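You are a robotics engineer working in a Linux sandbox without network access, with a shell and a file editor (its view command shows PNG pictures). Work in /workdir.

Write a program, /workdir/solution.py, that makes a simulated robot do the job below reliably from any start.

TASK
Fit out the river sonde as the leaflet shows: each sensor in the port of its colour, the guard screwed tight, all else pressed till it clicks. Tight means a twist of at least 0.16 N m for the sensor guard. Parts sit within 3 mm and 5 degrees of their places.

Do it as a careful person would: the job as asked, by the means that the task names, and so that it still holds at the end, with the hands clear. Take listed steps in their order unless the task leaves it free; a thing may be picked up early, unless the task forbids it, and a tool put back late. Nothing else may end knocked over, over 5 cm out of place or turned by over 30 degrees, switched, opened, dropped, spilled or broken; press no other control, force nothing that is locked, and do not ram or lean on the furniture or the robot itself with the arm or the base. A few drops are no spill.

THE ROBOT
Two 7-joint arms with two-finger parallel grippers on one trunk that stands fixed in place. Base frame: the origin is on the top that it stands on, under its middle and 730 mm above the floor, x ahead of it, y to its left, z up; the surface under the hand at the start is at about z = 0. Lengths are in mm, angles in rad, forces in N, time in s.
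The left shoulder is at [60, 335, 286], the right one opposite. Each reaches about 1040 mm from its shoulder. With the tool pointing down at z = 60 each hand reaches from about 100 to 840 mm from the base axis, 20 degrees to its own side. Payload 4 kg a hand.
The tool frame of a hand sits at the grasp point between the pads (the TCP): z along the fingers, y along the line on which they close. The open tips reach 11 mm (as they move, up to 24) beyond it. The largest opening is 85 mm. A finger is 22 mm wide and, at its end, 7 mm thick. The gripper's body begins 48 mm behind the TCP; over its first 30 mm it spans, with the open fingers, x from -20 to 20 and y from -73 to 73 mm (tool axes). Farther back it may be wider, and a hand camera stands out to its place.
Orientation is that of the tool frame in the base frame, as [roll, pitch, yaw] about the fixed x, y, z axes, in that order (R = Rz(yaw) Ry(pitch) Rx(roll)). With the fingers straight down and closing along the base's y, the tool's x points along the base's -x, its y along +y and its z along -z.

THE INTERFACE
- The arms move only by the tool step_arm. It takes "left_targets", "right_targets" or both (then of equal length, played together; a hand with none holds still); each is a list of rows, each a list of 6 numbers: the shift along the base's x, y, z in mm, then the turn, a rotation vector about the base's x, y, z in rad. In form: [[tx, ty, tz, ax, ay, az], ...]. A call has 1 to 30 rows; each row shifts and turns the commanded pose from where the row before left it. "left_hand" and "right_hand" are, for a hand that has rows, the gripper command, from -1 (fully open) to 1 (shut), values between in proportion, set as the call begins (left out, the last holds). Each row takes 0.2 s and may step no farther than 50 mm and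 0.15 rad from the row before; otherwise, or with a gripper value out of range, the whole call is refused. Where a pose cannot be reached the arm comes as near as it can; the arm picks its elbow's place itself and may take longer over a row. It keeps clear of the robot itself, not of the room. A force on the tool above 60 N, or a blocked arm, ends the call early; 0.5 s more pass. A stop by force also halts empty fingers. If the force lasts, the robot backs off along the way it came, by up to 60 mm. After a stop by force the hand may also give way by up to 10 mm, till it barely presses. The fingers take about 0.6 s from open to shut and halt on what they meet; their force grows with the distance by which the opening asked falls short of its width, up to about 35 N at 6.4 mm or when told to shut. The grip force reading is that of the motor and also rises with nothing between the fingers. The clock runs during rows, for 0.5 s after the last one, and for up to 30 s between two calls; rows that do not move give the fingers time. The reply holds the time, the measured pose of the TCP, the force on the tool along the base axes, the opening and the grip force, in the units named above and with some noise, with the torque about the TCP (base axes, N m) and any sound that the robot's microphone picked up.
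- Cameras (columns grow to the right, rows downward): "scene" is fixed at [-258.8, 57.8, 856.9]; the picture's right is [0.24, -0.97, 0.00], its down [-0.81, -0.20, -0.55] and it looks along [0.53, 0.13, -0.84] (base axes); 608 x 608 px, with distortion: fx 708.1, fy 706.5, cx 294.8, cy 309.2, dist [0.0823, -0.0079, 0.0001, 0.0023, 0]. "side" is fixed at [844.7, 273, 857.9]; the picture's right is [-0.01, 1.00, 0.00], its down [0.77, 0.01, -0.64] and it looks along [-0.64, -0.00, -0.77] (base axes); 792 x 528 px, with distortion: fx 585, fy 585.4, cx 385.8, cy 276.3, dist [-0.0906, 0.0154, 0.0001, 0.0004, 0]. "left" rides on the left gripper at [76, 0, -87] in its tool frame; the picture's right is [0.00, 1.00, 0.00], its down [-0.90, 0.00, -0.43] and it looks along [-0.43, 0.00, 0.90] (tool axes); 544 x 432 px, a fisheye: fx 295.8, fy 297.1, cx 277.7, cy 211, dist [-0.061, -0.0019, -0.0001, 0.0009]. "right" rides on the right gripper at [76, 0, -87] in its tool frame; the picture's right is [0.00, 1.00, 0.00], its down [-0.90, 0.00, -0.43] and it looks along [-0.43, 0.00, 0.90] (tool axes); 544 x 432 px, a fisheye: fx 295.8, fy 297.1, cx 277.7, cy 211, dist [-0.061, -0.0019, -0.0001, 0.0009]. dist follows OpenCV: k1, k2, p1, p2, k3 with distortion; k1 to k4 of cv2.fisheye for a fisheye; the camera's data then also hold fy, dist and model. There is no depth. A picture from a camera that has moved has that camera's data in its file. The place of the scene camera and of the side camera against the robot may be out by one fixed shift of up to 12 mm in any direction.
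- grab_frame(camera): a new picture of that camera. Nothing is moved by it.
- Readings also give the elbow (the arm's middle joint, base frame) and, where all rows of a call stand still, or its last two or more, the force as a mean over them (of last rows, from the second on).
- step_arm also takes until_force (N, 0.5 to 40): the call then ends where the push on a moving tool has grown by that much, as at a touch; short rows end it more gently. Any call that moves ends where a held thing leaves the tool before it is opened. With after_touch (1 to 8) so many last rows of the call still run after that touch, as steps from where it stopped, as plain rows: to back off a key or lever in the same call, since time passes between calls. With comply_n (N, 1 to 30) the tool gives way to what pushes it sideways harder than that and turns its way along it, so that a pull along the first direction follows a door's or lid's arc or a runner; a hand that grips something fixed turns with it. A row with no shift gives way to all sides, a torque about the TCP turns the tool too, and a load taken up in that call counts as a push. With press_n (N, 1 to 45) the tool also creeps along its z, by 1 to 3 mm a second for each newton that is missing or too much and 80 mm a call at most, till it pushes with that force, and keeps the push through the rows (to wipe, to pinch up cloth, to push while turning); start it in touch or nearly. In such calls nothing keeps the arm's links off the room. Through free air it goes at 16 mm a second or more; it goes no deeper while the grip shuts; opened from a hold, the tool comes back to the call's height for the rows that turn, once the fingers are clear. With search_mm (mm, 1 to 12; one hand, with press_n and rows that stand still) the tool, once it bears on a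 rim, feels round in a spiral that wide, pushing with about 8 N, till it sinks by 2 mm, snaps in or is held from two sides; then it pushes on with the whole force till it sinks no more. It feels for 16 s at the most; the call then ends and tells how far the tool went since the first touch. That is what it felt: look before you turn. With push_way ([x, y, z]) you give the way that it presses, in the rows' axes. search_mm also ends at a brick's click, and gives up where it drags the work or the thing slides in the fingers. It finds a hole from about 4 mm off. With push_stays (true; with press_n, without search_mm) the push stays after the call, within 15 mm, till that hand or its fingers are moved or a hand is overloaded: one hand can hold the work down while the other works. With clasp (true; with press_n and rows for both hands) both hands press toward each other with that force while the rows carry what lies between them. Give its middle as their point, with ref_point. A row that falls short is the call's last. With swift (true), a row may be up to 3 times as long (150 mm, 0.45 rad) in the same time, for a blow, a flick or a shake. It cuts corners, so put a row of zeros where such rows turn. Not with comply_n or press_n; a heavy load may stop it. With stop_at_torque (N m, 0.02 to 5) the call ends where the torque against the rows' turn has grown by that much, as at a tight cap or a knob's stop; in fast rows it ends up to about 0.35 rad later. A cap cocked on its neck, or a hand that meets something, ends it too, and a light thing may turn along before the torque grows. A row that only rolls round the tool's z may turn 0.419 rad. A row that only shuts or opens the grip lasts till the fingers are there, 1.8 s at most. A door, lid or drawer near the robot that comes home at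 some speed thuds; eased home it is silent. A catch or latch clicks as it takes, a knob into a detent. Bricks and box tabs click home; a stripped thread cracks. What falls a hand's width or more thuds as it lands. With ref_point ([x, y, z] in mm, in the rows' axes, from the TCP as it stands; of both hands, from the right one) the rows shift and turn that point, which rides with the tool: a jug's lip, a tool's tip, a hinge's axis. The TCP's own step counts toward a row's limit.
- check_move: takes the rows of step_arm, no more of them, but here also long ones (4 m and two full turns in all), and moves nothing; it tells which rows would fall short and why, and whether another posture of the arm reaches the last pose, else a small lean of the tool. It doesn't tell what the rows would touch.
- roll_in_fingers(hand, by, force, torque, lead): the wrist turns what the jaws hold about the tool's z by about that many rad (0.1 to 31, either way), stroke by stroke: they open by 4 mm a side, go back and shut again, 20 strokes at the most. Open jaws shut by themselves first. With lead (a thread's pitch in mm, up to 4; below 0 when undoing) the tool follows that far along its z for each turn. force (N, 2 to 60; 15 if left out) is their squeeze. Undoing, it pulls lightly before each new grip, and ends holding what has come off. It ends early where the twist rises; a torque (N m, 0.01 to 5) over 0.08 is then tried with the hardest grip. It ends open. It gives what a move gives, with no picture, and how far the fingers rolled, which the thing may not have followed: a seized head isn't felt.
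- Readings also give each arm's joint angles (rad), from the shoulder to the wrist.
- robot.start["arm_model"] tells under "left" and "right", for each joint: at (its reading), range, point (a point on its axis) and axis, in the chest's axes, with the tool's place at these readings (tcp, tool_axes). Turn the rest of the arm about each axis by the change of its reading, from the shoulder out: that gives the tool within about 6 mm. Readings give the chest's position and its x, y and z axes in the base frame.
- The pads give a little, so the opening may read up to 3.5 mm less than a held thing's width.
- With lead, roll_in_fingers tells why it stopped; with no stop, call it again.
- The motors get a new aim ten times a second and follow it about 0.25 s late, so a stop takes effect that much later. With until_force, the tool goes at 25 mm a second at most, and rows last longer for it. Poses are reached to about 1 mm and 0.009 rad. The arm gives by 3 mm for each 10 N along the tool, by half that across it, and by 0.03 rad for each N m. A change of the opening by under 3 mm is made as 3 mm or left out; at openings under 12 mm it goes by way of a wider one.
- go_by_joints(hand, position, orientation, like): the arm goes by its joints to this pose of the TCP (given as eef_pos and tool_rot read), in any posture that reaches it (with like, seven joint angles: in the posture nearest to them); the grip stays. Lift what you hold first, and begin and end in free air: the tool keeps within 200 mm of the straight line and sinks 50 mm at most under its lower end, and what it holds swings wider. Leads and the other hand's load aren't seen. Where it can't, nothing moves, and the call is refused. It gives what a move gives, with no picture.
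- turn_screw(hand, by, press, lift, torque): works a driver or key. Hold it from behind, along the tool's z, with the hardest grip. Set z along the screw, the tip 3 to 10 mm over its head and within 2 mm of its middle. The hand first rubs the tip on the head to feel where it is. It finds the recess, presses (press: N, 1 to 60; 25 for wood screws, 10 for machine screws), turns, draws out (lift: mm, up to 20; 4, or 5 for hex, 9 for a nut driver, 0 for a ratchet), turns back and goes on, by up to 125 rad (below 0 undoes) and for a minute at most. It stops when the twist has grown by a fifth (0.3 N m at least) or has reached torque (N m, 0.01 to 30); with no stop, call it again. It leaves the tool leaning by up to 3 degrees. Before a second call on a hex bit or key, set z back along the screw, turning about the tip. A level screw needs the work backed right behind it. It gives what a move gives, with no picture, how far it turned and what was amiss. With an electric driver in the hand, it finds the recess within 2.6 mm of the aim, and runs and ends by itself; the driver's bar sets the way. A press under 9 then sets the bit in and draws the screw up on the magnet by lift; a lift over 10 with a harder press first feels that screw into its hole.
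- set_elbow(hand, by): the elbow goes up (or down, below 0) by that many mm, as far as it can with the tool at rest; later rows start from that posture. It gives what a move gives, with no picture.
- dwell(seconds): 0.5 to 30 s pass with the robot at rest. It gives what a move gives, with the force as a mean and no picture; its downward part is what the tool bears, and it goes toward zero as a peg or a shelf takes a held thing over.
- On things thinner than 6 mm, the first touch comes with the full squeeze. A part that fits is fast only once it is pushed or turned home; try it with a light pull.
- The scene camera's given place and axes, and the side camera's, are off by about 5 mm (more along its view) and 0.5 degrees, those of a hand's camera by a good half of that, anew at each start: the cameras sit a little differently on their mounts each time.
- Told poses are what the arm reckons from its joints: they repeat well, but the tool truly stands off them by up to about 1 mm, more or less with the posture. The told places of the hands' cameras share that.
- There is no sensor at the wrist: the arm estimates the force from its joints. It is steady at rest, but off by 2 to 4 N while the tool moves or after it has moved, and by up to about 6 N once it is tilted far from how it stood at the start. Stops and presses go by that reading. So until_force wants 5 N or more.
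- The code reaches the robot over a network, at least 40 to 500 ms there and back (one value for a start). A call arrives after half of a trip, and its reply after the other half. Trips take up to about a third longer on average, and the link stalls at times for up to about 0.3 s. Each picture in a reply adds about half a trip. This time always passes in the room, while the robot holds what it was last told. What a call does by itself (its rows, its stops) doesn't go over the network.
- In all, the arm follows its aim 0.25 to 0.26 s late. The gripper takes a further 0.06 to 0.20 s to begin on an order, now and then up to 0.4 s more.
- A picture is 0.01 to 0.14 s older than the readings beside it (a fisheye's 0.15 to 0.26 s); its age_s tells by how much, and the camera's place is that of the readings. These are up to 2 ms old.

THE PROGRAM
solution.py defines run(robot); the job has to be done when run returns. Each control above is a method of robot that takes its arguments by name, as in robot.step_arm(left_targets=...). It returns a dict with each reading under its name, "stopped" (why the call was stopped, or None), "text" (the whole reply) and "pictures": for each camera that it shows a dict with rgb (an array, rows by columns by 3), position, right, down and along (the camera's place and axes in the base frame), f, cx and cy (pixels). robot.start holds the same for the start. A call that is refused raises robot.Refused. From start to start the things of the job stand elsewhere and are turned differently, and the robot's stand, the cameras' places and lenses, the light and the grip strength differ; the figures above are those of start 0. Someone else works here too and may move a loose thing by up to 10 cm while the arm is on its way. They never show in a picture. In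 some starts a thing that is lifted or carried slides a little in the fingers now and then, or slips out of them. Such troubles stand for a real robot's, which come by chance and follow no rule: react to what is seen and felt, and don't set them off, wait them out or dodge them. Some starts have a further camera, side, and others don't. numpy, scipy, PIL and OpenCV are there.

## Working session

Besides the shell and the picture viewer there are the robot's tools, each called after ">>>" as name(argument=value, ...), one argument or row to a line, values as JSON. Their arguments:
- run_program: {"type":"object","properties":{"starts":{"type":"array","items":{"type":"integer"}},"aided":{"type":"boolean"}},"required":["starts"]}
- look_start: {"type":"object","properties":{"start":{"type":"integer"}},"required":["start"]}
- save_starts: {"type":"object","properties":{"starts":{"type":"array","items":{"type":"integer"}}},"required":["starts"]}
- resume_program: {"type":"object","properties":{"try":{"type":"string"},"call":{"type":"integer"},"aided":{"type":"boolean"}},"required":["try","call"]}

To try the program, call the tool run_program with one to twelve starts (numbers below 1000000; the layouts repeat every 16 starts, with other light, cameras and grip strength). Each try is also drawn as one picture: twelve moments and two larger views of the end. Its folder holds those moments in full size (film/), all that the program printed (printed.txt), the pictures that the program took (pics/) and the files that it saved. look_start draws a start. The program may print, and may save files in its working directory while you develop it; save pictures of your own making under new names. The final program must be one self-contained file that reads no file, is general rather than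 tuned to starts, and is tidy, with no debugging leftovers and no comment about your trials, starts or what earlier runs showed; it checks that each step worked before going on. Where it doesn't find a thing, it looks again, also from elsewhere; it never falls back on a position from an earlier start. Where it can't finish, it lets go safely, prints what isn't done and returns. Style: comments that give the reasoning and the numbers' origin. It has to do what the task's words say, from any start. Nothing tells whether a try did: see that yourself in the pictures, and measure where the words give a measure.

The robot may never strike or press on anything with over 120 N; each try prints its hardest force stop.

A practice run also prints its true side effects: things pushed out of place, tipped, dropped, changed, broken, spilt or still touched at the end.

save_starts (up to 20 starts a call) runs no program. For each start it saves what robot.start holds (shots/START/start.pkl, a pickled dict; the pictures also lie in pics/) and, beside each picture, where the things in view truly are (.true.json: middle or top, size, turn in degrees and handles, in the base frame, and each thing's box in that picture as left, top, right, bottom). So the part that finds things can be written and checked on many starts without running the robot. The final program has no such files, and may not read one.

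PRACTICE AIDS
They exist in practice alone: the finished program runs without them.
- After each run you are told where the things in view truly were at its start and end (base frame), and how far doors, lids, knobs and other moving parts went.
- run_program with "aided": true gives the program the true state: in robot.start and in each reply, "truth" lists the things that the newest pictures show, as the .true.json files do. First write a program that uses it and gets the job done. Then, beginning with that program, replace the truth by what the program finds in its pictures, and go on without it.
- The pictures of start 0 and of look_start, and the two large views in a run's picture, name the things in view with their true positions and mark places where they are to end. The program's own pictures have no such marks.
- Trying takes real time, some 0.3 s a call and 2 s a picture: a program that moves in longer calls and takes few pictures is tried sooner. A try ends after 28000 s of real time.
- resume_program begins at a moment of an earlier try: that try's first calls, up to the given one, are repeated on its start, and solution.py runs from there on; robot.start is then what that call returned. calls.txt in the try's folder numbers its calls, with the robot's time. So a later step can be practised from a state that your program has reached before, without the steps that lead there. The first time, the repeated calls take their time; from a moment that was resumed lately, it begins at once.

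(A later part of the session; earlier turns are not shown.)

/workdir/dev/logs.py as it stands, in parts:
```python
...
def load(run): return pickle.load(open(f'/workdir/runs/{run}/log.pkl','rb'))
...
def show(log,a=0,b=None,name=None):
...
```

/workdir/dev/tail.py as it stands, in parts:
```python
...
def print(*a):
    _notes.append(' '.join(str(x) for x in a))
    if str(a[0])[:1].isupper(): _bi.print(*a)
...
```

```bash
cd /workdir; cat src/50_job.py
```

```text
# --------------------------------------------------------------------------
# The job. A hold is a part's pose in the tool's axes.
# --------------------------------------------------------------------------
# length, radius; where along it the pads take it and how far beyond the TCP that point then is;
# the openings before the grip and after letting go; the lift that frees it; the height
# of its base when put on, and on the way there, over all that is on the sonde by then.
Part = namedtuple("Part", "length radius grip_at pads wide release lift seat above")
PIN_SEAT = FACE_Z - PORT_DEPTH
GUARD_TOP_Z = GUARD_HOME_Z + GUARD_LEN
PARTS = {colour: Part(SENSOR_LEN, SENSOR_R, 68, 13, 32, 24, 120, PIN_SEAT, 180) for colour in COLOURS}
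PARTS["wiper"] = Part(WIPER_LEN, HUB_R, 96, 13, 36, 30, 120, PIN_SEAT, 180)
PARTS["guard"] = Part(GUARD_LEN, GUARD_R, 68, 4, 85, 85, 150, GUARD_REST_Z, 205)
PARTS["sinker"] = Part(SINKER_H, SINKER_R, 16, 14.5, 85, 80, 110, GUARD_TOP_Z - SPIGOT_H, 230)
HOVER = 80.0      # the look before a grip is taken this far over it, clear of the tallest neighbour
FINGERTIPS = 24.0  # beyond the TCP when shut
# A hole takes a pin that is up to 1.4 mm off. After a miss the aim goes round in steps of
# 1.6 mm, first toward and from the camera, which is the way that it judges worst.
TAPS = 1.6 * np.array([(0, 0), (0, 0), (1, 0), (-1, 0), (0, 1), (0, -1), (2, 0), (-2, 0),
                       (1, 1), (-1, -1), (1, -1), (-1, 1), (3, 0), (-3, 0)])
EXACT = 1e-3      # the spread of what a fit is not to change


def label(name):
    return name + " sensor" if name in COLOURS else name


def finger_points(opening):
    """Points on the fingers, 22 mm wide and 7 thick; the tips draw back as they open."""
    tip = np.interp(opening, [30, 58, 85], [24, 19.5, 11])
    return np.array([(x, side * (opening / 2 + y), tip - z) for x in np.linspace(-11, 11, 5)
                     for side in (1, -1) for y in (0, 7) for z in (0, 8, 16, 24, 38)])


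def tool_for(pose, hold):
    R = pose[1] @ hold[1].T
    return pose[0] - R @ hold[0], R


def raised(pose, mm):
    return pose[0] + mm * UP, pose[1]


def backed(pose, mm):
    return pose[0] - mm * pose[1][:, 2], pose[1]


def camera_on(target, distance, heading, lean):
    """The tool pose that shows a point in the clear middle of the picture, 12 degrees off the fingers."""
    R = tool_axes(heading, lean)
    return target - R @ (CAMERA + distance * np.array([-np.sin(12 * DEG), 0, np.cos(12 * DEG)])), R


def holds_for(name):
    """The ways to take a part, each with how little it is liked. The tool may
    lean, which widens the arm's reach, and may stand off a sensor's middle, which
    keeps the fingers off its neighbours on the sonde."""
    part = PARTS[name]
    if name == "guard":
        # It lies when taken and stands when put on. With the camera toward the foot and
        # the fingers leaning that way too, the hand then stays over all loose things.
        ways = [(lean, 0, shift) for lean in (75, 60, 87, -75, -60, -87) for shift in (0, -12, 12)]
    else:
        ways = [(lean, x, 0) for lean in (0, 15, -15, 30, -30) for x in ((0, 4, -4, 7, -7) if name in COLOURS else (0,))]
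    for lean, x, shift in ways:
        # The brush points at the camera but for half a side of the sixteen-sided hub:
        # pads that take it by two corners let it roll.
        axes = tool_axes(np.pi * 17 / 16 if name == "wiper" else 0.0, lean * DEG).T
        dislike = abs(abs(lean) - ways[0][0]) / 50 + 0.2 * (lean < -45) + abs(x) / 40 + abs(shift) / 60
        yield dislike, (np.array([x, 0, part.pads]) - (part.grip_at + shift) * axes[:, 2], axes)


class Job:
    def __init__(self, robot):
        self.room, readings = Room(), dict(robot.start)
        self.arms = right, left = [Arm(robot, side, self.room, readings) for side in ("right", "left")]
        right.other, left.other = left, right
        self.arm = right          # the one at work; the other is parked meanwhile
        self.sonde = None
        self.holder, self.slots = None, []
        self.loose = {}           # the parts still on the bench, and where each was last seen
        self.hold = None          # of the part in the hand
        self.source = None        # the tool's pose where it took that part
        self.taken = None         # and that hold as it was at the grip
        self.placed, self.done = [], []

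    # ---- Looking round ----------------------------------------------------

    def use(self, arm):
        arm.other.park()
        self.arm = arm

    def look_at(self, arm, target, distance, leans=(0, 15, -15), unlike=()):
        """A picture of a point, from a side other than those of the given views."""
        self.use(arm)
        options = [[camera_on(target, distance, heading * DEG, lean * DEG)]
                   for lean in leans for heading in range(0, 360, 20)]
        extra = [0.2 * (k // 18) + sum(max(option[0][1][:, 1] @ view.tool[1][:, 1] + 0.3, 0) for view in unlike)
                 for k, option in enumerate(options)]
        arm.go_to_best(options, np.array(extra), opening=85, load=OPEN_FINGERS)
        return arm.look()

    def views_of(self, target, distance=380):
        """Two more pictures of a point, by the arm on its side or else by the other."""
        views = []
        for arm in sorted(self.arms, key=lambda arm: np.linalg.norm(arm.chain.shoulder - target)
                          - 150 * (arm is self.arm)):
            try:
                while len(views) < 2:
                    views.append(self.look_at(arm, target, distance, unlike=views))
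            except Trouble:
                pass
        return views

    def area(self, views, *window, **options):
        """A grid for these views, with the trunk and the leaflet's drawings struck off them."""
        for view in views:
            for a, b, radius in TRUNK:
                for centre in np.linspace(a, b, int(np.linalg.norm(np.subtract(b, a)) / radius) + 2):
                    view.hide_ball(centre, radius + 8)
            if self.room.leaflet is not None:
                foot, inward = self.room.leaflet
                slope = np.linspace(-4, LEAFLET_H + 5, 8)[:, None] * (UP + LEAFLET_LEAN * inward)
                strips = np.linspace(-1, 1, 11)[:, None] * (LEAFLET_W / 2 + 6) * np.cross(UP, inward)
                for a, b in zip(strips, strips[1:]):
                    view.hide(foot + np.vstack([slope + a, slope + b]))
        area = Area(views, *window, **options)
        if self.sonde is not None:
            area.free &= np.linalg.norm((area.points - self.sonde[0])[..., :2], axis=-1) > 35
        return area

    def first_look(self):
        """Finds what is fixed or tall, the sonde and the leaflet, from well over both."""
        for arm in self.arms:
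            arm.move(at_height(arm.aim[0], max(arm.aim[0][2], LEAFLET_H + 85)), opening=85)
        # The cameras face each other across the space that both arms can reach.
        lookouts = [camera_on(np.array([260, y, 0.0]), 450, heading * DEG, -10 * DEG)
                    for y, heading in ((-175, 90), (265, -90))]
        waiting = dict(zip(self.arms, lookouts))
        for arm in self.arms * 2:
            if arm in waiting and arm.by_joints(arm.chain.posture(*waiting[arm])):
                del waiting[arm]
        views = [arm.look() for arm in self.arms]
        for x, y in ((300, 0), (350, 200), (350, -200), (450, 0), (None, None)):
            score, sonde = search_sonde(self.area(views))
            if score > 0.3:
                score, leaflet = search_leaflet(self.area(views, cell=4), sonde[1])
                if score > 0.45:
                    break
            if x is None:
                raise Trouble("the sonde and its leaflet were not found")
            views += self.views_of(np.array([x, y, 0.0]), 480)
        self.room.leaflet, self.room.bench = leaflet, (sonde[0], level(sonde[1]))
        self.note_sonde(sonde)
        return views

    def note_sonde(self, sonde):
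        self.sonde, middle = sonde, sonde[0]
        plate = 20 * level(sonde[1] + np.pi / 2)
        self.room.things.update(plate=(middle - plate, middle + plate, 55, 12), clamp=(middle, middle, 46, 45),
                                sonde=(middle, middle, GUARD_R, FACE_Z))

    def measure_sonde(self, arm):
        """Each arm measures the ports for itself, while none is covered yet."""
        views = []
        for _ in range(3):
            for distance, leans in ((280, (0, -15)), (175, (0, 15)), (175, (0, 15)), (175, (25, 10))):
                views.append(self.look_at(arm, self.sonde[0], distance, leans, unlike=views[-3:]))
            arm.mount = np.zeros(6)
            score, sonde = search_sonde(Area(views[-4:], self.sonde[0][:2], 20, 25, cell=1))
            if score > 0.25 and calibrate(arm, views[-4:], sonde) > 0.7:
                self.note_sonde(arm.sonde)
                return views
        raise Trouble("the ports could not be measured")

    def note(self, name, pose):
        base, axis, part = pose[0], pose[1][:, 2], PARTS[name]
        top = base + part.length * axis
        if name == "wiper":
            top = top + (BRUSH_REACH - HUB_R) * pose[1][:, 0]
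        height = max(base[2], top[2]) + part.radius * np.hypot(axis[0], axis[1])
        inset = 0.6 * part.radius * axis      # rounded ends cover square ones well enough
        self.room.things[name] = (base + inset, top - inset, part.radius, height)
        if name not in self.placed:
            self.loose[name] = pose

    def take_stock(self, views, *window):
        """Notes the loose parts that these views show, and returns their names."""
        area, found = self.area(views, *window), {}
        filled = [name in self.loose for name in self.slots] or [True] * 5
        score, holder = search_holder(area, filled)
        if score > 0.4:
            if not self.slots:
                self.slots = sort_sensors(area, holder) + ["wiper"]
            self.holder = holder
            self.room.things["holder"] = (slot(holder, 0), slot(holder, 4), 25, HOLDER_Z)
            found = {name: (slot(holder, k), spin(UP * (holder[1] + np.pi / 2)))
                     for k, name in enumerate(self.slots) if filled[k]}
        for name, search in (("guard", search_guard), ("sinker", search_sinker)):
            if name not in self.placed:
                score, pose = search(area)
                if score > 0.36:
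                    found[name] = pose
        for name, pose in found.items():
            if name == "guard":
                pose = right_way_round(views, pose)[1]
            self.note(name, pose)
        return found

    def seek(self, name):
        """Looks for a part where it was last seen, then over the whole bench."""
        middle, views = at_height(self.sonde[0], 0), []
        places = [at_height(self.loose[name][0], 0)] if name in self.loose else []
        places += [middle + [x, y, 0] for x, y in ((0, 0), (0, -240), (0, 240), (140, 60), (-130, 0))]
        for place in places:
            views += self.views_of(place)
            if views and name in self.take_stock(views):
                return
        raise Trouble("the %s is nowhere to be seen" % label(name))

    def sight(self, name, view):
        """A part's exact pose, if it is still about where it was last seen."""
        pose, part = self.loose[name], PARTS[name]
        middle = pose[0] + part.length / 2 * pose[1][:, 2]
        area = Area([view], middle[:2], 18, part.length if name == "guard" else 32, cell=2 if name == "guard" else 1)
        search = {"wiper": search_wiper, "guard": search_guard, "sinker": search_sinker}.get(name)
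        score, pose = search(area) if search else search_sensor(area, name)
        turn = 0.15 if name in ("guard", "wiper") else EXACT
        share, pose, _ = fit_part(name, [view], pose, middle, np.eye(3), [6, 6, EXACT, EXACT, EXACT, turn], False,
                                  (20, 10, 4, 2) if name == "guard" else (4, 3, 2))
        print("sight", name, round(score, 2), round(share, 2), pose[0].round(1))
        if score < 0.3 or share < 0.25:
            raise Trouble("the %s is not where it was" % label(name))
        if name == "guard":
            pose = right_way_round([view], pose)[1]
        self.note(name, pose)
        return pose

    # ---- Taking a part ----------------------------------------------------

    def squeeze_cost(self, tools, openings, name):
        """What it counts against tool poses that their fingers come near other things."""
        fingers = np.vstack([finger_points(opening) for opening in openings])
        points = np.array([p + fingers @ R.T for p, R in tools])
        gap = self.room.distance(points, ignore=(name,)).min(-1)
        return np.where(gap > 1.2, np.clip(5 - gap, 0, None) / 4, np.inf)

    def seat(self, arm, name, angle):
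        return at_height(port(arm.sonde, name), PARTS[name].seat), spin(UP * (arm.sonde[1] + angle))

    def ways_on(self, arm, name, hold):
        """Turns of the part on the sonde, the tool's poses for each, and what speaks against them."""
        part = PARTS[name]
        angles = [0.0] if name == "wiper" else np.arange(0, 360, 15) * DEG
        tools = [tool_for(self.seat(arm, name, angle), hold) for angle in angles]
        options = [[raised(tool, part.above - part.seat), tool, backed(tool, 70)] for tool in tools]
        return angles, options, self.squeeze_cost(tools, [part.release], name)

    def approach(self, name):
        """Picks the arm and the hold that suit both taking the part and putting it
        on, and goes over the part. Returns the hold and the turn of a round part."""
        part, pose, plans = PARTS[name], self.loose[name], []
        angles = np.array({"wiper": [0], "guard": [0, 15, -15]}.get(name, range(0, 360, 20))) * DEG
        turns, aslant = spin(angles[:, None] * UP), 2 * np.abs(angles) * (name == "guard")
        for arm in self.arms:
            choices, options, extra = [], [], []
            for dislike, hold in holds_for(name):
                _, ways, against = self.ways_on(arm, name, hold)
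                ways = [way for way, cost in zip(ways, against) if np.isfinite(cost)]
                if ways:
                    onward = (arm.rate(ways, ignore=(name,))[0] + against[np.isfinite(against)]).min()
                    tools = [tool_for((pose[0], pose[1] @ turn), hold) for turn in turns]
                    choices += [(hold, turn) for turn in turns]
                    options += [[raised(tool, HOVER), tool, raised(tool, part.lift)] for tool in tools]
                    extra += list(dislike + aslant + onward + self.squeeze_cost(tools, (part.wide, 2 * part.radius), name))
            if options:
                best = (arm.rate(options, ignore=(name,))[0] + extra).min()
                plans.append((best + 0.4 * (arm is not self.arm), arm, choices, options, np.array(extra)))
        for cost, arm, choices, options, extra in sorted(plans, key=lambda plan: plan[0]):
            if np.isfinite(cost):
                try:
                    self.use(arm)
                    return choices[arm.go_to_best(options, extra, opening=85, ignore=(name,))]
                except Trouble:
                    pass
        raise Trouble("neither arm can take the %s" % label(name))

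    def fetch(self, name):
        part = PARTS[name]
        for _ in range(3):
            hold, turn = self.approach(name)
            arm, planned = self.arm, self.loose[name]
            pose = self.sight(name, arm.look())
            pose = pose if name in ("guard", "wiper") else (pose[0], planned[1])
            self.loose[name] = pose
            if np.linalg.norm(turn_between(planned[1], pose[1])) < 20 * DEG:
                break
        tool = tool_for((pose[0], pose[1] @ turn), hold)
        # Someone may move it until the last moment, and a closer look is a better one.
        arm.move(*raised(tool, 55 if name == "guard" else 38), opening=part.wide)
        pivot = pose[0] + part.grip_at * pose[1][:, 2]
        spread = [2, 2, EXACT, EXACT, EXACT, 0.1 if name in ("guard", "wiper") else EXACT]
        share, pose, x = fit_part(name, [arm.look()], pose, pivot, np.eye(3), spread, False, (4, 3, 2))
        print("close", name, arm.side, round(share, 2), x.round(2))
        if share < 0.25:
            raise Trouble("the %s is not where it was" % label(name))
        pose = pose[0], pose[1] @ turn
        tool = tool_for(pose, hold)
        arm.settle(at_height(tool[0], arm.pose[0][2]), tool[1])
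        if arm.creep(arm.aim[0] + tool[0] - arm.pose[0]):
            raise Trouble("the fingers met something on their way to the %s" % label(name))
        arm.settle(*tool)
        self.source, hold = arm.pose, in_hand(arm.pose, pose)
        if not self.has(name, arm.grip(0)):
            raise Trouble("the fingers missed the %s" % label(name))
        self.hold = self.taken = squared(hold)
        del self.loose[name], self.room.things[name]
        inset = min(0.8 * part.radius, part.length / 2)
        along = np.linspace(inset, part.length - inset, int(part.length / part.radius) + 1)[:, None]
        arm.load = np.c_[hold[0] + along * hold[1][:, 2], np.full(len(along), part.radius + 4)]
        arm.move(arm.aim[0] + part.lift * UP, mm=20)
        self.check_hold(name)

    @staticmethod
    def has(name, opening):
        """The pads give by up to 3.5 mm, and they reach 3 mm into the guard's windows."""
        return -7 < opening - 2 * PARTS[name].radius < 3

    def check_hold(self, name):
        if not self.has(name, self.arm.opening):
            raise Trouble("the %s slipped out of the fingers" % label(name))

    def measure_hold(self, name, knocked):
        """Sees how the part now sits. One camera hardly tells a slide from a tilt, but
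        left to itself a part only slides downward; a knock on its end tilts it too."""
        view = self.arm.look()
        self.check_hold(name)
        pose, (tcp, tool) = in_room(view.tool, self.taken), view.tool
        axes = np.array([np.cross(tool[:, 1], pose[1][:, 2]), tool[:, 1], pose[1][:, 2]]).T
        pads = tcp + PARTS[name].pads * tool[:, 2]
        pivot = pads + (pose[0] - pads) @ axes[:, 0] * axes[:, 0]
        lay = name == "guard"       # it was lifted lying, so down was across it
        spread = [3 if lay else 0.3, 0.4, 3, EXACT, (5 if knocked or lay else 1) * DEG, 0.3 if name == "wiper" else EXACT]
        fits = []
        for slide in (0, -4, 4, -8, 8):
            turn = brush_turn(view, (pose[0] + slide * axes[:, 2], pose[1])) if name == "wiper" else 0
            share, found, x = fit_part(name, [view], pose, pivot, axes, spread, True, (10, 5, 2) if lay else (5, 3, 2),
                                       [0, 0, slide, 0, 0, turn])
            fits.append((share - 0.01 * abs(x[2]), found, x))
        share, found, x = max(fits, key=lambda f: f[0])
        print("hold", name, round(share, 2), x[:3].round(1), (x[3:] / DEG).round(1))
        if share > 0.3:
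            self.hold = squared(in_hand(view.tool, found))

    # ---- Putting it on ----------------------------------------------------

    def base_z(self):
        return in_room(self.arm.pose, self.hold)[0][2]

    def lower(self, z, force, mm):
        return self.arm.creep(self.arm.aim[0] + (z - self.base_z()) * UP, force, mm)

    def tap(self, name, angle, offset):
        """Lowers the part gently onto its place, `offset` aside, and says whether it went in."""
        arm, part = self.arm, PARTS[name]
        base, axes = self.seat(arm, name, angle)
        side = arm.pose[1][:, 1]
        base = base + offset[0] * np.cross(side, UP) + offset[1] * side
        # A part that misses is stopped on the rim, this far over its seat.
        rim = SPIGOT_H if name == "sinker" else FACE_Z - part.seat
        arm.settle(*tool_for((at_height(base, part.above), axes), self.hold))
        if not self.lower(part.seat + rim + 7, 7, 4):
            arm.settle(*tool_for((at_height(base, part.seat + rim + 7), axes), self.hold))
            self.lower(part.seat - 12, 5.5, 1)
        print("touch", name, round(self.base_z() - part.seat, 1), offset, arm.clicked)
        self.check_hold(name)
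        return arm.clicked or self.base_z() < part.seat + 0.55 * rim

    def put_on(self, name):
        arm, part = self.arm, PARTS[name]
        angles, options, against = self.ways_on(arm, name, self.hold)
        angle = angles[arm.go_to_best(options, np.minimum(against, 5))]
        arm.clicked = False
        for k, offset in enumerate(TAPS):
            self.measure_hold(name, knocked=k > 0)
            if self.tap(name, angle, offset):
                break
            arm.move(arm.aim[0] + (part.above - self.base_z()) * UP, mm=15)
        else:
            raise Trouble("the %s does not go in" % label(name))
        # The weakest grip passes on about 25 N; a stiffer catch is pressed from above.
        if name != "guard" and not arm.clicked:
            self.lower(part.seat - 8, 18, 1)
            print("push", name, round(self.base_z() - part.seat, 1), arm.clicked)
        self.placed.append(name)
        self.note(name, self.seat(arm, name, angle))
        self.let_go(part.release)

    def press(self, name):
        """Presses a part that stands in its place with the shut fingertips."""
        part = PARTS[name]
        arm = self.over(name, part.seat + part.length + FINGERTIPS + 8, 0)
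        arm.creep(arm.aim[0] - 30 * UP, 36, 1)
        print("press", name, round(arm.pose[0][2] - FINGERTIPS - part.seat - part.length, 1), arm.clicked)
        arm.move(*raised(arm.aim, 60))
        if not arm.clicked:
            raise Trouble("the %s does not click" % label(name))

    def over(self, name, z, opening):
        """Brings a hand straight down over a part on the sonde, to this height."""
        for arm in (self.arm, self.arm.other):
            tools = [(at_height(port(arm.sonde, name), z), tool_axes(heading * DEG)) for heading in range(0, 360, 15)]
            options = [[raised(tool, 70), tool] for tool in tools]
            cost, postures = arm.rate(options, ignore=(name,))
            if np.isfinite(cost.min()):
                break
        self.use(arm)
        # The wrist may have to roll both ways, so its last joint should be near its middle.
        tool = tools[arm.go_to_best(options, np.abs(postures[:, 6]) / 2, opening=opening, ignore=(name,))]
        if arm.creep(arm.aim[0] + tool[0] - arm.pose[0]):
            raise Trouble("the fingers met the %s too soon" % label(name))
        arm.settle(*tool)
        return arm

    def let_go(self, opening):
        arm = self.arm
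        arm.grip(opening)
        self.hold, arm.load = None, OPEN_FINGERS
        arm.move(*backed(arm.aim, 70))

    def guard_height(self):
        """Where the guard's foot is on the sonde, from its outline."""
        pose = at_height(self.arm.sonde[0], (GUARD_REST_Z + GUARD_HOME_Z) / 2), np.eye(3)
        share, pose, _ = fit_part("guard", [self.arm.look()], pose, pose[0], np.eye(3),
                                  [0.3, 0.3, 6, EXACT, EXACT, EXACT], False)
        print("guard", round(share, 2), pose[0].round(1))
        return pose[0][2] if share > 0.25 else np.inf

    def screw(self):
        """Takes the guard by its top band from above and screws it down."""
        arm = self.over("guard", GUARD_REST_Z + GUARD_LEN - 1, 85)
        for _ in range(4):
            reply = arm.call("roll_in_fingers", hand=arm.side, by=31, torque=0.25, lead=THREAD_PITCH)
            print("roll", reply["stopped"])
            if reply["stopped"]:
                break
        arm.aim = arm.pose
        arm.grip(0)
        reply = arm.step([[0, 0, 0, 0, 0, -0.02]] * 60, stop_at_torque=0.5)
        print("tight", reply["stopped"], reply[arm.side + "_ft_torque"])
        arm.grip(85)
        arm.move(*raised(arm.aim, 75))
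        if not reply["stopped"] or self.guard_height() > GUARD_HOME_Z + 2.5:
            raise Trouble("the guard does not come tight on the sonde's shoulder")

    # ---- The whole ----------------------------------------------------------

    def back_off(self, name):
        """After a trouble: straight up into free air, with the part or with open fingers."""
        arm = self.arm
        if self.hold is not None and not self.has(name, arm.opening):
            self.hold, arm.load = None, OPEN_FINGERS
        if self.hold is None:
            arm.grip(max(PARTS[name].wide, arm.opening))
        arm.move(at_height(arm.pose[0], max(arm.pose[0][2], 290)), mm=20)

    def attempt(self, name):
        for trial in range(4):
            try:
                if name not in self.placed:
                    if self.hold is None:
                        if trial or name not in self.loose:
                            self.seek(name)
                        self.fetch(name)
                    self.put_on(name)
                if name == "guard":
                    self.screw()
                elif not self.arm.clicked:
                    self.press(name)
                return self.done.append(name)
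            except Trouble as trouble:
                print("Trouble:", trouble)
                self.back_off(name)
        raise Trouble("the %s could not be fitted" % label(name))

    def work(self):
        views = self.first_look()
        for arm in self.arms[::-1]:
            views += self.measure_sonde(arm)
        self.take_stock(views)
        for name in PARTS:
            self.attempt(name)
        self.arm.move(*raised(self.arm.aim, 60))


def squared(hold):
    """The pads centre a round part between them and lay it along them, whatever was seen."""
    base, axes = hold
    axis = unit(axes[:, 2] * [1, 0, 1])
    return base * [1, 0, 1], spin(np.cross(axes[:, 2], axis)) @ axes


def run(robot):
    job = Job(robot)
    try:
        job.work()
        print("The sonde is fitted out.")
    except Trouble as trouble:
        print("Not done:", trouble)
```

```bash
cd /workdir/dev; cat tail.py build.sh sub.py logs.py off.py; cat kin.py fake.py; ls ../runs | tail -40
```

```text
# ---- development only: records every call, and keeps the chatter in a file ----
import pickle as _pk, traceback as _tb, builtins as _bi
_notes=[]
def print(*a):
    _notes.append(' '.join(str(x) for x in a))
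    if str(a[0])[:1].isupper(): _bi.print(*a)
class _Rec:
    def __init__(s, r): s._r=r; s.start=r.start; s.Refused=r.Refused; s.log=[('start',{},r.start)]
    def __getattr__(s, n):
        f=getattr(s._r,n)
        def g(**k):
            try: rep=f(**k)
            except s._r.Refused as e:
                s.log.append((n,k,{'refused':str(e)})); raise
            s.log.append((n,k,rep)); _notes.append(len(s.log)-1); return rep
        return g
_run=run
def run(robot):
    r=_Rec(robot)
    try: _run(r)
    except Exception: _bi.print(_tb.format_exc()[-900:])
    finally:
        _pk.dump(r.log,open('log.pkl','wb'))
        i=0
        with open('notes.txt','w') as f:
            for n in _notes:
                if isinstance(n,int): i=n
                else: f.write('%d %s\n'%(i,n))
#!/bin/bash
# build.sh [extra files]: solution.py from the parts
cd /workdir; cat src/*.py "$@" > solution.py; python3 -m py_compile solution.py
def sub(f,a,b):
    f='/workdir/src/'+f;s=open(f).read(); assert s.count(a)==1,(f,a,s.count(a)); open(f,'w').write(s.replace(a,b))
import pickle,glob,numpy as np,cv2
def load(run): return pickle.load(open(f'/workdir/runs/{run}/log.pkl','rb'))
def pics(log):
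    "(index, camera, picture, reply with the last readings)"
    out=[];rd={}
    for i,(n,k,r) in enumerate(log):
        rd.update({a:b for a,b in r.items() if a!='pictures'})
        if n=='grab_frame': out.append((i,k['camera'],r['pictures'][k['camera']],dict(rd)))
    return out
def sheet(ims,cols,path,scale=1):
    h=max(i.shape[0] for i in ims);w=max(i.shape[1] for i in ims)
    ims=[np.pad(i,((0,h-i.shape[0]),(0,w-i.shape[1]),(0,0))) for i in ims]
    while len(ims)%cols: ims.append(ims[0]*0)
    im=np.vstack([np.hstack(ims[k:k+cols]) for k in range(0,len(ims),cols)])
    if scale!=1: im=cv2.resize(im,None,fx=scale,fy=scale,interpolation=cv2.INTER_AREA if scale<1 else cv2.INTER_CUBIC)
    cv2.imwrite(path,im[...,::-1])
def survey(n): return load(glob.glob(f'/workdir/runs/01[12]_start{n}')[0].split('/')[-1])
def show(log,a=0,b=None,name=None):
    for i,(n,k,r) in list(enumerate(log))[a:b]:
        if n in('check_move','start'): continue
        s=k.get('hand') or k.get('camera') or ('left' if 'left_targets' in k else 'right')
        if n=='grab_frame': print(i,'look',s); continue
        o={a:(round(v,2) if isinstance(v,float) else v) for a,v in k.items() if 'targets' not in a and a not in('hand','like','position','orientation')}
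        t=k.get(s+'_targets'); d=(len(t),np.sum(t,0).round(1)[:3].tolist()) if t else n
        tr=[(x['centre'],x['yaw'],x['tilt']) for x in r.get('truth',[]) if name and name in x['name'] and 'holder' not in x['name']]
        print(i,s[0],d,o or '','->',r.get('refused') or (r.get('t'),r[s+'_eef_pos'],'F',r[s+'_wrist_force'],'w',r[s+'_opening']),r.get('heard') or '',(r.get('stopped') or '')[:70],tr or '')
import sys,numpy as np,time,types
sys.path[:0]=['/workdir','/workdir/dev']
import solution as S
from logs import *
from scipy.spatial.transform import Rotation as Rot
np.set_printoptions(precision=2,suppress=True,linewidth=170)
class A:
    def __init__(s,side): s.side=side; s.mount=np.zeros(6)
def views(log,arms=None):
    arms=arms or {k:A(k) for k in('left','right')}; out=[]
    st=log[0][2]
    for c,a in arms.items():
        t=st['pictures'][c];a.camera=S.in_hand((np.array(st[c+'_eef_pos']),Rot.from_euler('xyz',st[c+'_tool_rot']).as_matrix()),(t['position'],Rot.from_matrix(np.array([t[k] for k in ("right","down","along")]).T).as_matrix()))
    for i,c,p,rd in pics(log):
        if c not in arms: continue
        a=arms[c]; a.pose=(np.array(rd[c+'_eef_pos']),Rot.from_euler('xyz',rd[c+'_tool_rot']).as_matrix())
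        v=S.View(p,a); v.i=i; v.rd=rd; v.raw=p['rgb']; v.truth=truth(log[i][2]); out.append(v)
    return out
NAMES={'optical sensor':'yellow','turbidity sensor':'red','pH sensor':'blue','conductivity sensor':'green','sensor wiper':'wiper','sensor guard':'guard','steel sinker':'sinker','sonde leaflet':'leaflet','sensor holder':'holder'}
def truth(r): return {NAMES.get(t['name'],t['name']):t for t in r.get('truth',[])}
def draw(v,outl,z=4,pad=25,gain=150):
    px=[v.pixels(o[2]) for o in outl if o[0] is v];al=np.vstack(px)
    lo=np.maximum(al.min(0).astype(int)-pad,0);hi=al.max(0).astype(int)+pad
    im=np.clip(v.rgb[lo[1]:hi[1],lo[0]:hi[0]]*gain,0,255).astype(np.uint8)
    if z is None: z=min(440/im.shape[0],300/im.shape[1])
    im=cv2.resize(im,None,fx=z,fy=z,interpolation=cv2.INTER_CUBIC)
    for p in al: cv2.circle(im,tuple((((p-lo+.5)*z-.5)*4).round().astype(int).tolist()),4,(255,0,255),-1,cv2.LINE_AA,2)
    return im
def calibrated(run,c=None):
    "all views of a run with both cameras calibrated"
    V=views(load(run))
    m=S.search_sonde(S.Area(V[:10],(280,30),(130,200),20,cell=3))[1]
    for side in('left','right'):
        W=[v for v in V[:10] if v.arm.side==side];a=W[0].arm
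        s=S.search_sonde(S.Area(W[1:],m[0][:2],15,25,cell=1))[1]
        S.calibrate(a,W[1:],s)
    return V
def episodes(V):
    "(name, views before the grip, view at the grip, views while held)"
    out=[]
    for k,v in enumerate(V):
        w=v.rd[v.arm.side+'_opening'];w0=V[k-1].rd[V[k-1].arm.side+'_opening']
        if k>11 and V[k-1].arm is v.arm and w<w0-10 and w<60 and v.tool[0][2]<V[k-1].tool[0][2]-20 and v.tool[0][2]<125 and (w<16 or w>50):
            held=[]
            for u in V[k+1:]:
                if u.arm is not v.arm or abs(u.rd[u.arm.side+'_opening']-w)>3.5: break
                held.append(u)
            T={**V[k-2].truth,**V[k-1].truth,**v.truth}
            name=min((n for n in T if n in S.PARTS),key=lambda n:np.linalg.norm(np.array(T[n]['centre'][:2])-v.tool[0][:2]))
            out.append((name,V[k-2:k],v,held))
    return out
"""The whole job on a kinematic stand-in, perception stubbed: do the routes exist?"""
import sys,pickle,time,types,numpy as np
sys.path[:0]=['/workdir','/workdir/dev']
import solution as S
from fake import Fake
np.set_printoptions(precision=2,suppress=True,linewidth=170)
LAY=pickle.load(open('/workdir/dev/layouts.pkl','rb'))
for n in (0,8,10):
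    b,R=LAY[n]['guard'];LAY[n]['guard']=(b+122*R[:,2],R@np.diag([1.,-1,-1]))
def foot(L):
    "capsules (a,b,r) of the things"
    m=L['sonde'][0];f,i=L['leaflet'];y=np.cross(S.UP,i);g,R=L['guard']
    return dict(sonde=[(m-20*S.level(L['sonde'][1]+np.pi/2),m+20*S.level(L['sonde'][1]+np.pi/2),60)],leaflet=[(f+d*i-190*y,f+d*i+190*y,25) for d in(22,60,100,140)],
      holder=[(S.slot(L['holder'],0),S.slot(L['holder'],4),26)],guard=[(g+20*R[:,2],g+102*R[:,2],33)],sinker=[(L['sinker'][0],L['sinker'][0],29)],
      trunk=[(np.array([0,0,0.]),np.array([0,0,0.]),65)],cols=[(np.array([60,s,0.]),np.array([60,s,0.]),75) for s in(335,-335)])
def free(L,name,gap=12):
    F=foot(L);P=np.vstack([np.linspace(a,b,20) for a,b,r in F[name]])[:,:2];r0=F[name][0][2]
    m,an=L['sonde'];d=(P-m[:2])@S.level(an)[:2]
    return d.min()>-210 and all((S.to_segment(P,a[:2],b[:2])-r-r0).min()>gap for k in F if k!=name for a,b,r in F[k])
def layout(n):
    L=dict(LAY[n%16])
    if n<16: return L
    g=np.random.default_rng(n)
    for name in g.permutation(['holder','guard','sinker'])[:1 if n<1000 else 3]:
        for _ in range(200):
            M=dict(L);d=g.uniform(30,100)*S.level(g.uniform(0,6.3))
            if name=='holder': M[name]=(L[name][0]+d,L[name][1]+g.uniform(-.3,.3))
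            elif name=='sinker': M[name]=(L[name][0]+d,L[name][1])
            else:
                b,R=L[name];R2=S.spin(S.UP*g.uniform(-3.1,3.1)*(n>=1000))@R;M[name]=(b+61*R[:,2]+d-61*R2[:,2],R2)
            if free(M,name): L=M;break
    return L
class V:
    def __init__(s,p,arm): s.arm=arm;s.tool=arm.pose;s.place=S.in_room(s.tool,arm.camera)[0]
class Ar:
    def __init__(s,*a,**k): pass
def play(n,verbose=False):
    L=layout(n);F=Fake(S,n%16);msgs=[]
    S.print=lambda *a:(msgs.append(' '.join(map(str,a))) if str(a[0])[0].isupper() else None)
    S.View=V;S.Area=Ar;S.Job.area=lambda *a,**k:None
    S.search_sonde=lambda a:(1,L['sonde']);S.search_leaflet=lambda a,b:(1,L['leaflet']);S.search_holder=lambda a,b:(1,L['holder'])
    S.sort_sensors=lambda a,h:['green','red','blue','yellow']
    S.search_guard=lambda a:(1,L['guard']);S.search_sinker=lambda a:(1,L['sinker']);S.right_way_round=lambda v,p:(1,p)
    def cal(arm,v,s): arm.sonde=L['sonde'];return 1
    S.calibrate=cal
    S.Job.sight=lambda s,name,*a,**k:s.loose[name]
    S.fit_part=lambda name,views,pose,*a,**k:(1,pose,np.zeros(6))
    S.brush_turn=lambda *a:0
    S.Job.has=staticmethod(lambda n,o:True)
    def lower(s,z,force,mm):
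        s.arm.move(s.arm.aim[0]+(max(z,S.PARTS[s.cur].seat)-s.base_z())*S.UP);s.arm.clicked=force>15 and s.cur!='sinker';return z<S.PARTS[s.cur].seat
    S.Job.lower=lower
    if not hasattr(S.Arm,'_cr'): S.Arm._cr=S.Arm.creep
    def cr(s,p,force=8,mm=5):
        s.clicked|=force>30;return s._cr(p,force,mm)
    S.Arm.creep=cr
    if not hasattr(S.Job,'_att'): S.Job._att=S.Job.attempt
    def att(s,name,*a): s.cur=name;r=s._att(name,*a);arms.append(s.arm.side[0]);return r
    S.Job.attempt=att;arms=[]
    S.Job.screw_down=lambda s,*a:None;S.Job.guard_height=lambda s,*a:68
    job=S.Job(F);t=time.time()
    try: job.work();ok='ok'
    except S.Trouble as e: ok='FAIL '+str(e)
    return job,F,f"{n} {ok} {''.join(arms)} t={F.r['t']:.0f} jumps={F.jumps} cpu={time.time()-t:.0f} {msgs or ''}"
def one(n): return play(n)[2]
if __name__=='__main__':
    from multiprocessing import Pool
    ns=[]
    for a in sys.argv[1:]: ns+=list(range(*map(int,a.split(':')))) if ':' in a else [int(a)]
    with Pool(2) as p:
        for r in p.imap(one,ns): print(r[:400],flush=True)
"""A kinematic stand-in for the robot, to try routes without the simulator."""
import pickle,numpy as np
from scipy.spatial.transform import Rotation as Rot
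class Fake:
    class Refused(Exception): pass
    def __init__(s,S,n):
        s.S=S; s.start=pickle.load(open(f'/workdir/shots/{n}/start.pkl','rb')); s.r={k:v for k,v in s.start.items() if k!='pictures'}
        s.ch={a:S.Chain(s.start,a) for a in('left','right')}; s.q={a:np.array(s.start[a+'_joint angles']) for a in s.ch}; s.trace=[]; s.jumps=0
    def rep(s,a,dt):
        p,R,_,_=s.ch[a].forward(s.q[a]); s.r['t']+=dt
        s.r.update({a+'_eef_pos':list(p),a+'_tool_rot':list(Rot.from_matrix(R).as_euler('xyz')),a+'_joint angles':list(s.q[a]),'text':'','stopped':None}); return dict(s.r)
    def step_arm(s,**k):
        a='left' if 'left_targets' in k else 'right'; p,R,_,_=s.ch[a].forward(s.q[a])
        for row in k[a+'_targets']:
            assert np.linalg.norm(row[:3])<=50 and np.linalg.norm(row[3:])<=.15
            p=p+row[:3];R=s.S.spin(row[3:])@R
            for _ in range(3): s.q[a],off=s.ch[a].toward(s.q[a],p,R)
            s.trace.append((a,s.q[a]))
        r=s.rep(a,.2*len(k[a+'_targets'])+.7);r[a+'_ft_torque']=[0,0,1]
        if 'stop_at_torque' in k: r['stopped']='x'
        return r
    def go_by_joints(s,hand,position,orientation,like):
        for q in np.linspace(s.q[hand],like,20): s.trace.append((hand,q))
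        s.q[hand]=np.array(like); s.jumps+=1; return s.rep(hand,8)
    def check_move(s,**k): return {'text':'every row is in reach'}
    def grab_frame(s,camera): return {'pictures':{camera:None}}
    def roll_in_fingers(s,hand,**k): r=s.rep(hand,50); r['stopped']='x'; return r
011_start10
011_start11
011_start2
011_start3
011_start4
011_start5
011_start6
011_start7
011_start8
011_start9
012_start12
012_start13
012_start14
012_start15
013_start1
013_start5
014_start16
014_start17
014_start18
014_start19
014_start20
014_start21
014_start22
014_start23
014_start24
014_start25
014_start26
014_start27
015_start28
015_start29
015_start30
015_start31
015_start32
015_start33
015_start34
015_start35
015_start36
015_start37
015_start38
015_start39
```

```bash
cd /workdir/dev; cat t20.py t21.py gdata.py t22.py summ.py
```

```text
from off import *
import pickle
from scipy.ndimage import gaussian_filter1d as gf
D=S.DEG;E=1e-3;I=np.eye(3)
G=pickle.load(open('gdata.pkl','rb'));T={g['run']:g['t'] for g in G if g['kind']=='survey'}
def ev(view,pose,ends=(0,1)):
    base,axis=pose[0],pose[1][:,2]
    radial=S.facing(view.place,base,axis,29,np.linspace(-.8,.8,49))
    def tone(s): return np.log(S.light(view.at(view.pixels(base+29*radial[:,None]+np.array(s,float)[:,None]*axis))[0])+.1).mean(1)
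    o=[]
    for a,w in((0,1),(122,-1)):
        band,zone,win=(tone(a+w*np.array(s)) for s in([19,20,21,22],[26,27,28],[32,33,34,35]))
        o.append((np.abs(gf(zone-win,1)).mean(),np.abs(gf(zone-band,1)).mean()))
    return np.array(o)
for g in G:
    if g['kind'] not in('sight','close'): continue
    v=g['v'];t=v.truth.get('guard');
    if t is None or t['tilt']!=90: continue
    y=T[g['run']]['yaw']*D+np.pi
    pose=(np.array(t['centre'])-61*S.level(y),S.lying(y))
    sh,pose,x=S.fit_part('guard',[v],pose,np.array(t['centre']),I,[3,3,E,E,E,.1],False,(6,3,2))
    e,p2=S.right_way_round([v],pose);o=ev(v,pose)
    print(g['run'],g['kind'],'%.2f'%sh,x[[0,1,5]],'old %6.3f'%(e if p2 is pose else -e),'new %6.3f %6.3f'%(o[0,0]-o[0,1],o[1,1]-o[1,0]),o.ravel(),'cam at s=%.0f'%((v.place-pose[0])@pose[1][:,2]))
from off import *
import pickle
D=S.DEG;E=1e-3;I=np.eye(3)
G=pickle.load(open('gdata.pkl','rb'));ims=[]
for run in sorted({g['run'] for g in G if g['run'][:3]=='015'}):
    H=[g for g in G if g['run']==run and g['kind']=='hold']
    if not H or run[-2:]=='29': continue
    v=H[0]['v'];L=load(run);s=v.arm.side;N=[l.split() for l in open(f'../runs/{run}/notes.txt')]
    last=[int(l[0]) for l in N if l[1:3]==['touch','guard']][-1]
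    cs=np.array(truth(L[last][2])['wiper']['centre'][:2]) if 0 else None
    sn=np.mean([truth(L[-1][2])[c]['centre'][:2] for c in S.COLOURS],0) if run[-2:]!='36' else np.array([320,80.])
    d=[];Rs=[]
    for i in range(v.i-1,last):
        r=L[i][2];t=truth(r).get('guard')
        if L[i][0]!='step_arm' or not t or r['stopped']: continue
        tool=(np.array(r[s+'_eef_pos']),Rot.from_euler('xyz',r[s+'_tool_rot']).as_matrix())
        c=np.array(t['centre'],float);c[:2]+=v.arm.sonde[0][:2]-sn;d.append(S.in_hand(tool,(c,I))[0])
    c=np.mean(d,0);R=v.tool[1];lean=np.degrees(np.arccos(-R[2,2]))
    ctr=v.tool[0]+R@c;pose=(ctr-61*S.UP,I);ax=np.c_[np.cross(R[:,1],S.UP),R[:,1],S.UP]
    def off(P,N,way):
        px,w,ok=v.edges(S.Edge(lambda r:-S.light(r),.04),P,N,6);g=((px-v.pixels(P))*w).sum(1);sc=((v.pixels(P+.1*N)-v.pixels(P))*w).sum(1)*10;return np.median((g/sc)[ok])
    rod=(v.place,pose[0],S.UP,29.);P,Nn=S.flanks(*rod,3,21,8)
    sh,q,x=S.fit_part('guard',[v],pose,ctr,ax,[3,.4,3,E,5*D,E],True,(10,5,2))
    print(run[-2:],s[0],'lean %.0f'%lean,'true centre in hand',c,'flank out %.2f %.2f'%(off(P[:8],Nn[:8],0),off(P[8:],Nn[8:],0)),'fit-true',x[:3],(x[4]/D).round(1),'x axis.tool z %.0f'%(ax[:,0]@R[:,2]),'open',v.rd[s+'_opening'],'note',H[0]['note'][4:7],'tilt',v.truth['guard']['tilt'])
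    ims.append(draw(v,S.outlines_of('guard',v,q,True),2,pad=60,gain=250))
sheet(ims[:6],3,'o.png',.9)
from off import *
import pickle
out=[]
for f in sorted(glob.glob('/workdir/runs/01[45]*/notes.txt')):
    run=f.split('/')[-2];N=[l.split() for l in open(f)]
    if not any(l[1:3]==['sight','guard'] for l in N): continue
    V=calibrated(run);by={v.i:v for v in V};L=load(run)
    for k,l in enumerate(N):
        if l[1] in('sight','close','hold') and l[2]=='guard':
            v=by[int(l[0])]
            if l[1]=='hold' and sum(o['run']==run and o['kind']=='hold' for o in out)>1: continue
            out.append(dict(run=run,kind=l[1],v=v,note=l))
    out.append(dict(run=run,kind='survey',V=V[:10],t=truth(L[0][2])['guard']))
pickle.dump(out,open('gdata.pkl','wb'));print(len(out))
from off import *
V=calibrated('015_start30');ims=[]
W=[v for v in V if v.i>90][:12]
for v in W:
    p=v.pixels(np.array([365,98,6.])).astype(int)
    if 45<p[0]<500 and 45<p[1]<390: ims.append(cv2.resize(v.raw[p[1]-45:p[1]+45,p[0]-45:p[0]+45],None,fx=4,fy=4,interpolation=cv2.INTER_CUBIC))
ims=ims[:4]
for v in calibrated('014_start26'):
    if v.rd[v.arm.side+'_opening']<15 and 190<v.tool[0][2]<240 and v.i in(64,65,66,67,68,217,99,100,101): ims.append(cv2.resize(v.raw[170:290,217:337],None,fx=3,fy=3,interpolation=cv2.INTER_CUBIC))
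v=[v for v in calibrated('015_start35') if v.i==77][0];ims.append(cv2.resize(v.raw[130:310,187:367],None,fx=2,fy=2,interpolation=cv2.INTER_CUBIC))
sheet(ims,4,'o.png');print(len(ims))
import json,glob,pickle,sys
import numpy as np
for s in range(16):
    st=pickle.load(open(f'shots/{s}/start.pkl','rb'))
    print('== start',s,list(st['pictures']),st['left_eef_pos'],st['right_eef_pos'],st['chest position'],st['left_tool_rot'],st['right_tool_rot'], st['pictures']['scene']['position'], st['pictures']['scene']['rgb'].shape,st['pictures']['right']['rgb'].shape,st['pictures']['right']['f'])
    T={}
    for f in glob.glob(f'shots/{s}/pics/*.true.json'):
        for t in json.load(open(f))['things']: T[t['name']]=t
    for n in sorted(T):
        t=T[n]; print('   ',n,t['centre'],t['size'],t['yaw'],t['tilt'],t['foot_top_z'],{k:v for k,v in t.items() if k not in('name','centre','size','yaw','tilt','foot_top_z','box')} or '')
```

```bash
cd /workdir/dev; export OMP_NUM_THREADS=1; python3 -c "
from logs import *
L=load('015_start30');show(L,78,100,'turbidity');print(L[90][2]['text'][:1500])
print()
L=load('015_start35');show(L,76,95,'turbidity')
"; cat ../runs/015_start30/printed.txt | head -30; ls ../runs/015_start30
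```

```text
78 r (1, [0.0, 0.0, 0.0])  -> (164.0, [142.2, 208.9, 168.3], 'F', [0.9, -2.0, 0.8], 'w', 85.1)   [([142.0, 208.0, 47.0], -75.0, 0)]
79 look right
80 r (2, [-0.2, -0.7, -42.0]) {'right_hand': 0.25} -> (166.0, [141.8, 207.0, 126.6], 'F', [1.1, -0.9, -0.2], 'w', 32.0)   [([142.0, 208.0, 47.0], -75.0, 0)]
81 r (1, [0.0, 0.0, 0.0])  -> (167.0, [141.8, 207.1, 126.7], 'F', [1.2, -0.8, -0.2], 'w', 32.0)   [([142.0, 208.0, 47.0], -75.0, 0)]
82 look right
83 r (2, [0.5, 0.8, 0.0])  -> (168.5, [142.8, 208.9, 126.6], 'F', [0.9, -0.6, -1.6], 'w', 32.0)   [([142.0, 208.0, 47.0], -75.0, 0)]
84 r (2, [-0.3, -0.6, 0.1])  -> (169.6, [142.1, 207.9, 126.9], 'F', [0.3, 0.0, -0.5], 'w', 32.0)   [([142.0, 208.0, 47.0], -75.0, 0)]
85 r (2, [0.1, 0.0, -0.1])  -> (170.7, [142.2, 208.2, 127.0], 'F', [0.3, 0.0, -0.3], 'w', 32.0)   [([142.0, 208.0, 47.0], -75.0, 0)]
86 r (8, [0.1, -0.3, -39.0]) {'until_force': 8.0} -> (173.0, [142.5, 207.8, 87.3], 'F', [0.4, 0.6, -0.6], 'w', 32.0)   [([142.0, 208.0, 47.0], -75.0, 0)]
87 r (3, [0.0, 0.0, 0.0]) {'right_hand': 1.0} -> (174.7, [142.5, 207.8, 87.6], 'F', [0.5, 0.7, -0.2], 'w', 11.5)   [([142.0, 208.0, 47.0], -75.0, 0)]
88 r (6, [0.0, 0.0, 120.0])  -> (176.5, [142.5, 207.9, 207.4], 'F', [-0.1, -0.6, -1.9], 'w', 11.5)   [([142.0, 209.0, 164.0], -77.0, 1)]
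90 r (7, [88.6, -217.9, 53.3])  -> (178.7, [230.6, -10.7, 260.5], 'F', [0.3, 1.2, -0.3], 'w', 0.0) thud stopped in row 7 (right hand): the held thing left the tool; the comma [([274.0, 72.0, 16.0], -174.0, 94)]
91 r (3, [0.0, 0.0, 0.0]) {'right_hand': 0.25} -> (180.4, [230.5, -10.5, 260.2], 'F', [0.4, 1.0, -0.6], 'w', 32.0)   [([365.0, 98.0, 6.0], 6.0, 90)]
92 r (2, [-0.1, 0.2, 29.5])  -> (181.5, [230.7, -10.6, 290.2], 'F', [0.6, -0.3, -0.7], 'w', 32.0)   [([365.0, 98.0, 6.0], 6.0, 90)]
94 r (3, [-9.8, -13.1, -5.3]) {'right_hand': -1.0} -> (183.5, [220.9, -23.8, 284.8], 'F', [0.9, 0.0, -0.8], 'w', 85.1)   [([365.0, 98.0, 6.0], 6.0, 90)]
95 r (1, [0.0, 0.0, 0.0])  -> (184.5, [220.9, -23.8, 284.7], 'F', [0.8, 0.0, -0.8], 'w', 85.1)   [([365.0, 98.0, 6.0], 6.0, 90)]
96 look right
98 r (29, [1.8, 4.9, 0.0]) {'right_hand': -1.0} -> (191.4, [224.2, -18.2, 284.6], 'F', [0.0, -0.9, 0.7], 'w', 85.1)   [([365.0, 98.0, 6.0], 6.0, 90)]
99 r (1, [0.0, 0.0, 0.0])  -> (192.3, [224.0, -18.2, 284.7], 'F', [0.0, -0.8, 0.8], 'w', 85.1)   [([365.0, 98.0, 6.0], 6.0, 90)]
t: 178.7
left_eef_pos: [315.6, 328.9, 805.5]
left_tool_rot: [-2.489, -0.733, -0.855]
left_wrist_force: [2.4, 0.9, 1.0]
left_ft_torque: [-0.07, 0.24, -0.01]
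left_opening: 85.1
left_grasp_force: 0.1
left_joint angles: [-0.201, -0.25, 0.0, 0.607, -0.171, 1.852, 0.667]
left_elbow: [-43.0, 314.0, 692.9]
right_eef_pos: [230.6, -10.7, 260.5]
right_tool_rot: [3.138, 0.007, -1.578]
right_wrist_force: [0.3, 1.2, -0.3]
right_ft_torque: [-0.29, 0.12, 0.14]
right_opening: 0.0
right_grasp_force: 28.7
right_joint angles: [1.234, 0.175, 0.192, 1.826, -0.042, 1.141, -2.606]
right_elbow: [90.1, -262.0, 700.0]
right joints allow a turn about the tool's z of: [0.524, -6.283]
chest position: [-0.0, 0.1, 285.8]
chest axes: [[1.0, 0.0, 0.0], [0.0, 1.0, 0.0], [0.0, 0.0, 1.0]]
heard: thud
stopped in row 7 (right hand): the held thing left the tool; the commanded pose is now the measured one

76 r (1, [0.0, 0.0, 0.0])  -> (161.0, [296.6, 146.0, 127.0], 'F', [-0.8, 0.9, 0.5], 'w', 32.5)   [([295.0, 147.0, 47.0], -64.0, 0)]
77 look right
78 r (2, [-0.6, -0.1, 0.0])  -> (162.6, [296.5, 146.1, 126.8], 'F', [0.2, 2.0, 1.3], 'w', 32.5)   [([295.0, 147.0, 47.0], -64.0, 0)]
79 r (2, [-0.3, -0.1, 0.1])  -> (163.8, [295.7, 145.5, 126.9], 'F', [-0.8, 1.4, 1.0], 'w', 32.5)   [([295.0, 147.0, 47.0], -64.0, 0)]
80 r (2, [0.1, 0.2, 0.0])  -> (165.0, [295.7, 145.5, 126.8], 'F', [-0.7, 1.5, 1.0], 'w', 32.5)   [([295.0, 147.0, 47.0], -64.0, 0)]
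81 r (8, [0.3, 0.4, -38.8]) {'until_force': 8.0} -> (167.3, [295.2, 146.8, 87.2], 'F', [-0.6, 0.5, 2.0], 'w', 32.5)   [([295.0, 147.0, 47.0], -64.0, 0)]
82 r (2, [0.8, -0.9, 0.8])  -> (168.5, [296.1, 145.8, 88.8], 'F', [-1.0, 0.9, 2.5], 'w', 32.5)   [([295.0, 147.0, 47.0], -64.0, 0)]
83 r (2, [-0.0, 0.1, -0.5])  -> (169.6, [296.1, 145.8, 88.7], 'F', [-1.0, 0.9, 2.6], 'w', 32.5)   [([295.0, 147.0, 47.0], -64.0, 0)]
84 r (3, [0.0, 0.0, 0.0]) {'right_hand': 1.0} -> (171.4, [297.0, 146.3, 87.6], 'F', [-0.9, 0.9, 2.8], 'w', 11.6)   [([296.0, 147.0, 47.0], -64.0, 1)]
85 r (6, [0.0, 0.0, 120.0])  -> (172.8, [296.7, 145.1, 163.2], 'F', [-0.8, 1.3, 0.7], 'w', 0.0)  stopped in row 4 (right hand): the held thing left the tool; the comma [([295.0, 147.0, 47.0], -61.0, 0)]
86 r (3, [0.0, 0.0, 0.0]) {'right_hand': 0.25} -> (174.5, [296.7, 145.1, 163.0], 'F', [-1.0, 1.5, 0.7], 'w', 32.0)   [([295.0, 147.0, 47.0], -61.0, 0)]
87 r (7, [0.0, 0.0, 126.8])  -> (176.7, [296.4, 145.4, 289.9], 'F', [-1.0, 0.9, 0.9], 'w', 32.0)   [([295.0, 147.0, 47.0], -61.0, 0)]
89 r (11, [-74.7, -262.9, -5.3]) {'right_hand': -1.0} -> (179.9, [221.4, -117.5, 284.9], 'F', [-0.5, -0.1, 1.2], 'w', 85.2)   [([295.0, 147.0, 47.0], -61.0, 0)]
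90 r (1, [0.0, 0.0, 0.0])  -> (180.9, [221.5, -117.2, 284.8], 'F', [-0.6, -0.1, 1.3], 'w', 85.2)   [([295.0, 147.0, 47.0], -61.0, 0)]
91 look right
93 r (29, [-4.5, -2.6, 0.0]) {'right_hand': -1.0} -> (188.1, [216.5, -120.9, 284.3], 'F', [-1.0, 0.0, 1.4], 'w', 85.2)   [([295.0, 147.0, 47.0], -61.0, 0)]
94 r (1, [0.0, 0.0, 0.0])  -> (189.1, [216.6, -120.9, 284.2], 'F', [-1.0, 0.0, 1.5], 'w', 85.2)   [([295.0, 147.0, 47.0], -61.0, 0)]
Trouble: the right arm met something on its way
Trouble: the red sensor is nowhere to be seen
Trouble: the red sensor is nowhere to be seen
Trouble: the red sensor is nowhere to be seen
Not done: the red sensor could not be fitted
calls.txt
film
film.png
log.pkl
notes.txt
pics
printed.txt
solution.py
```

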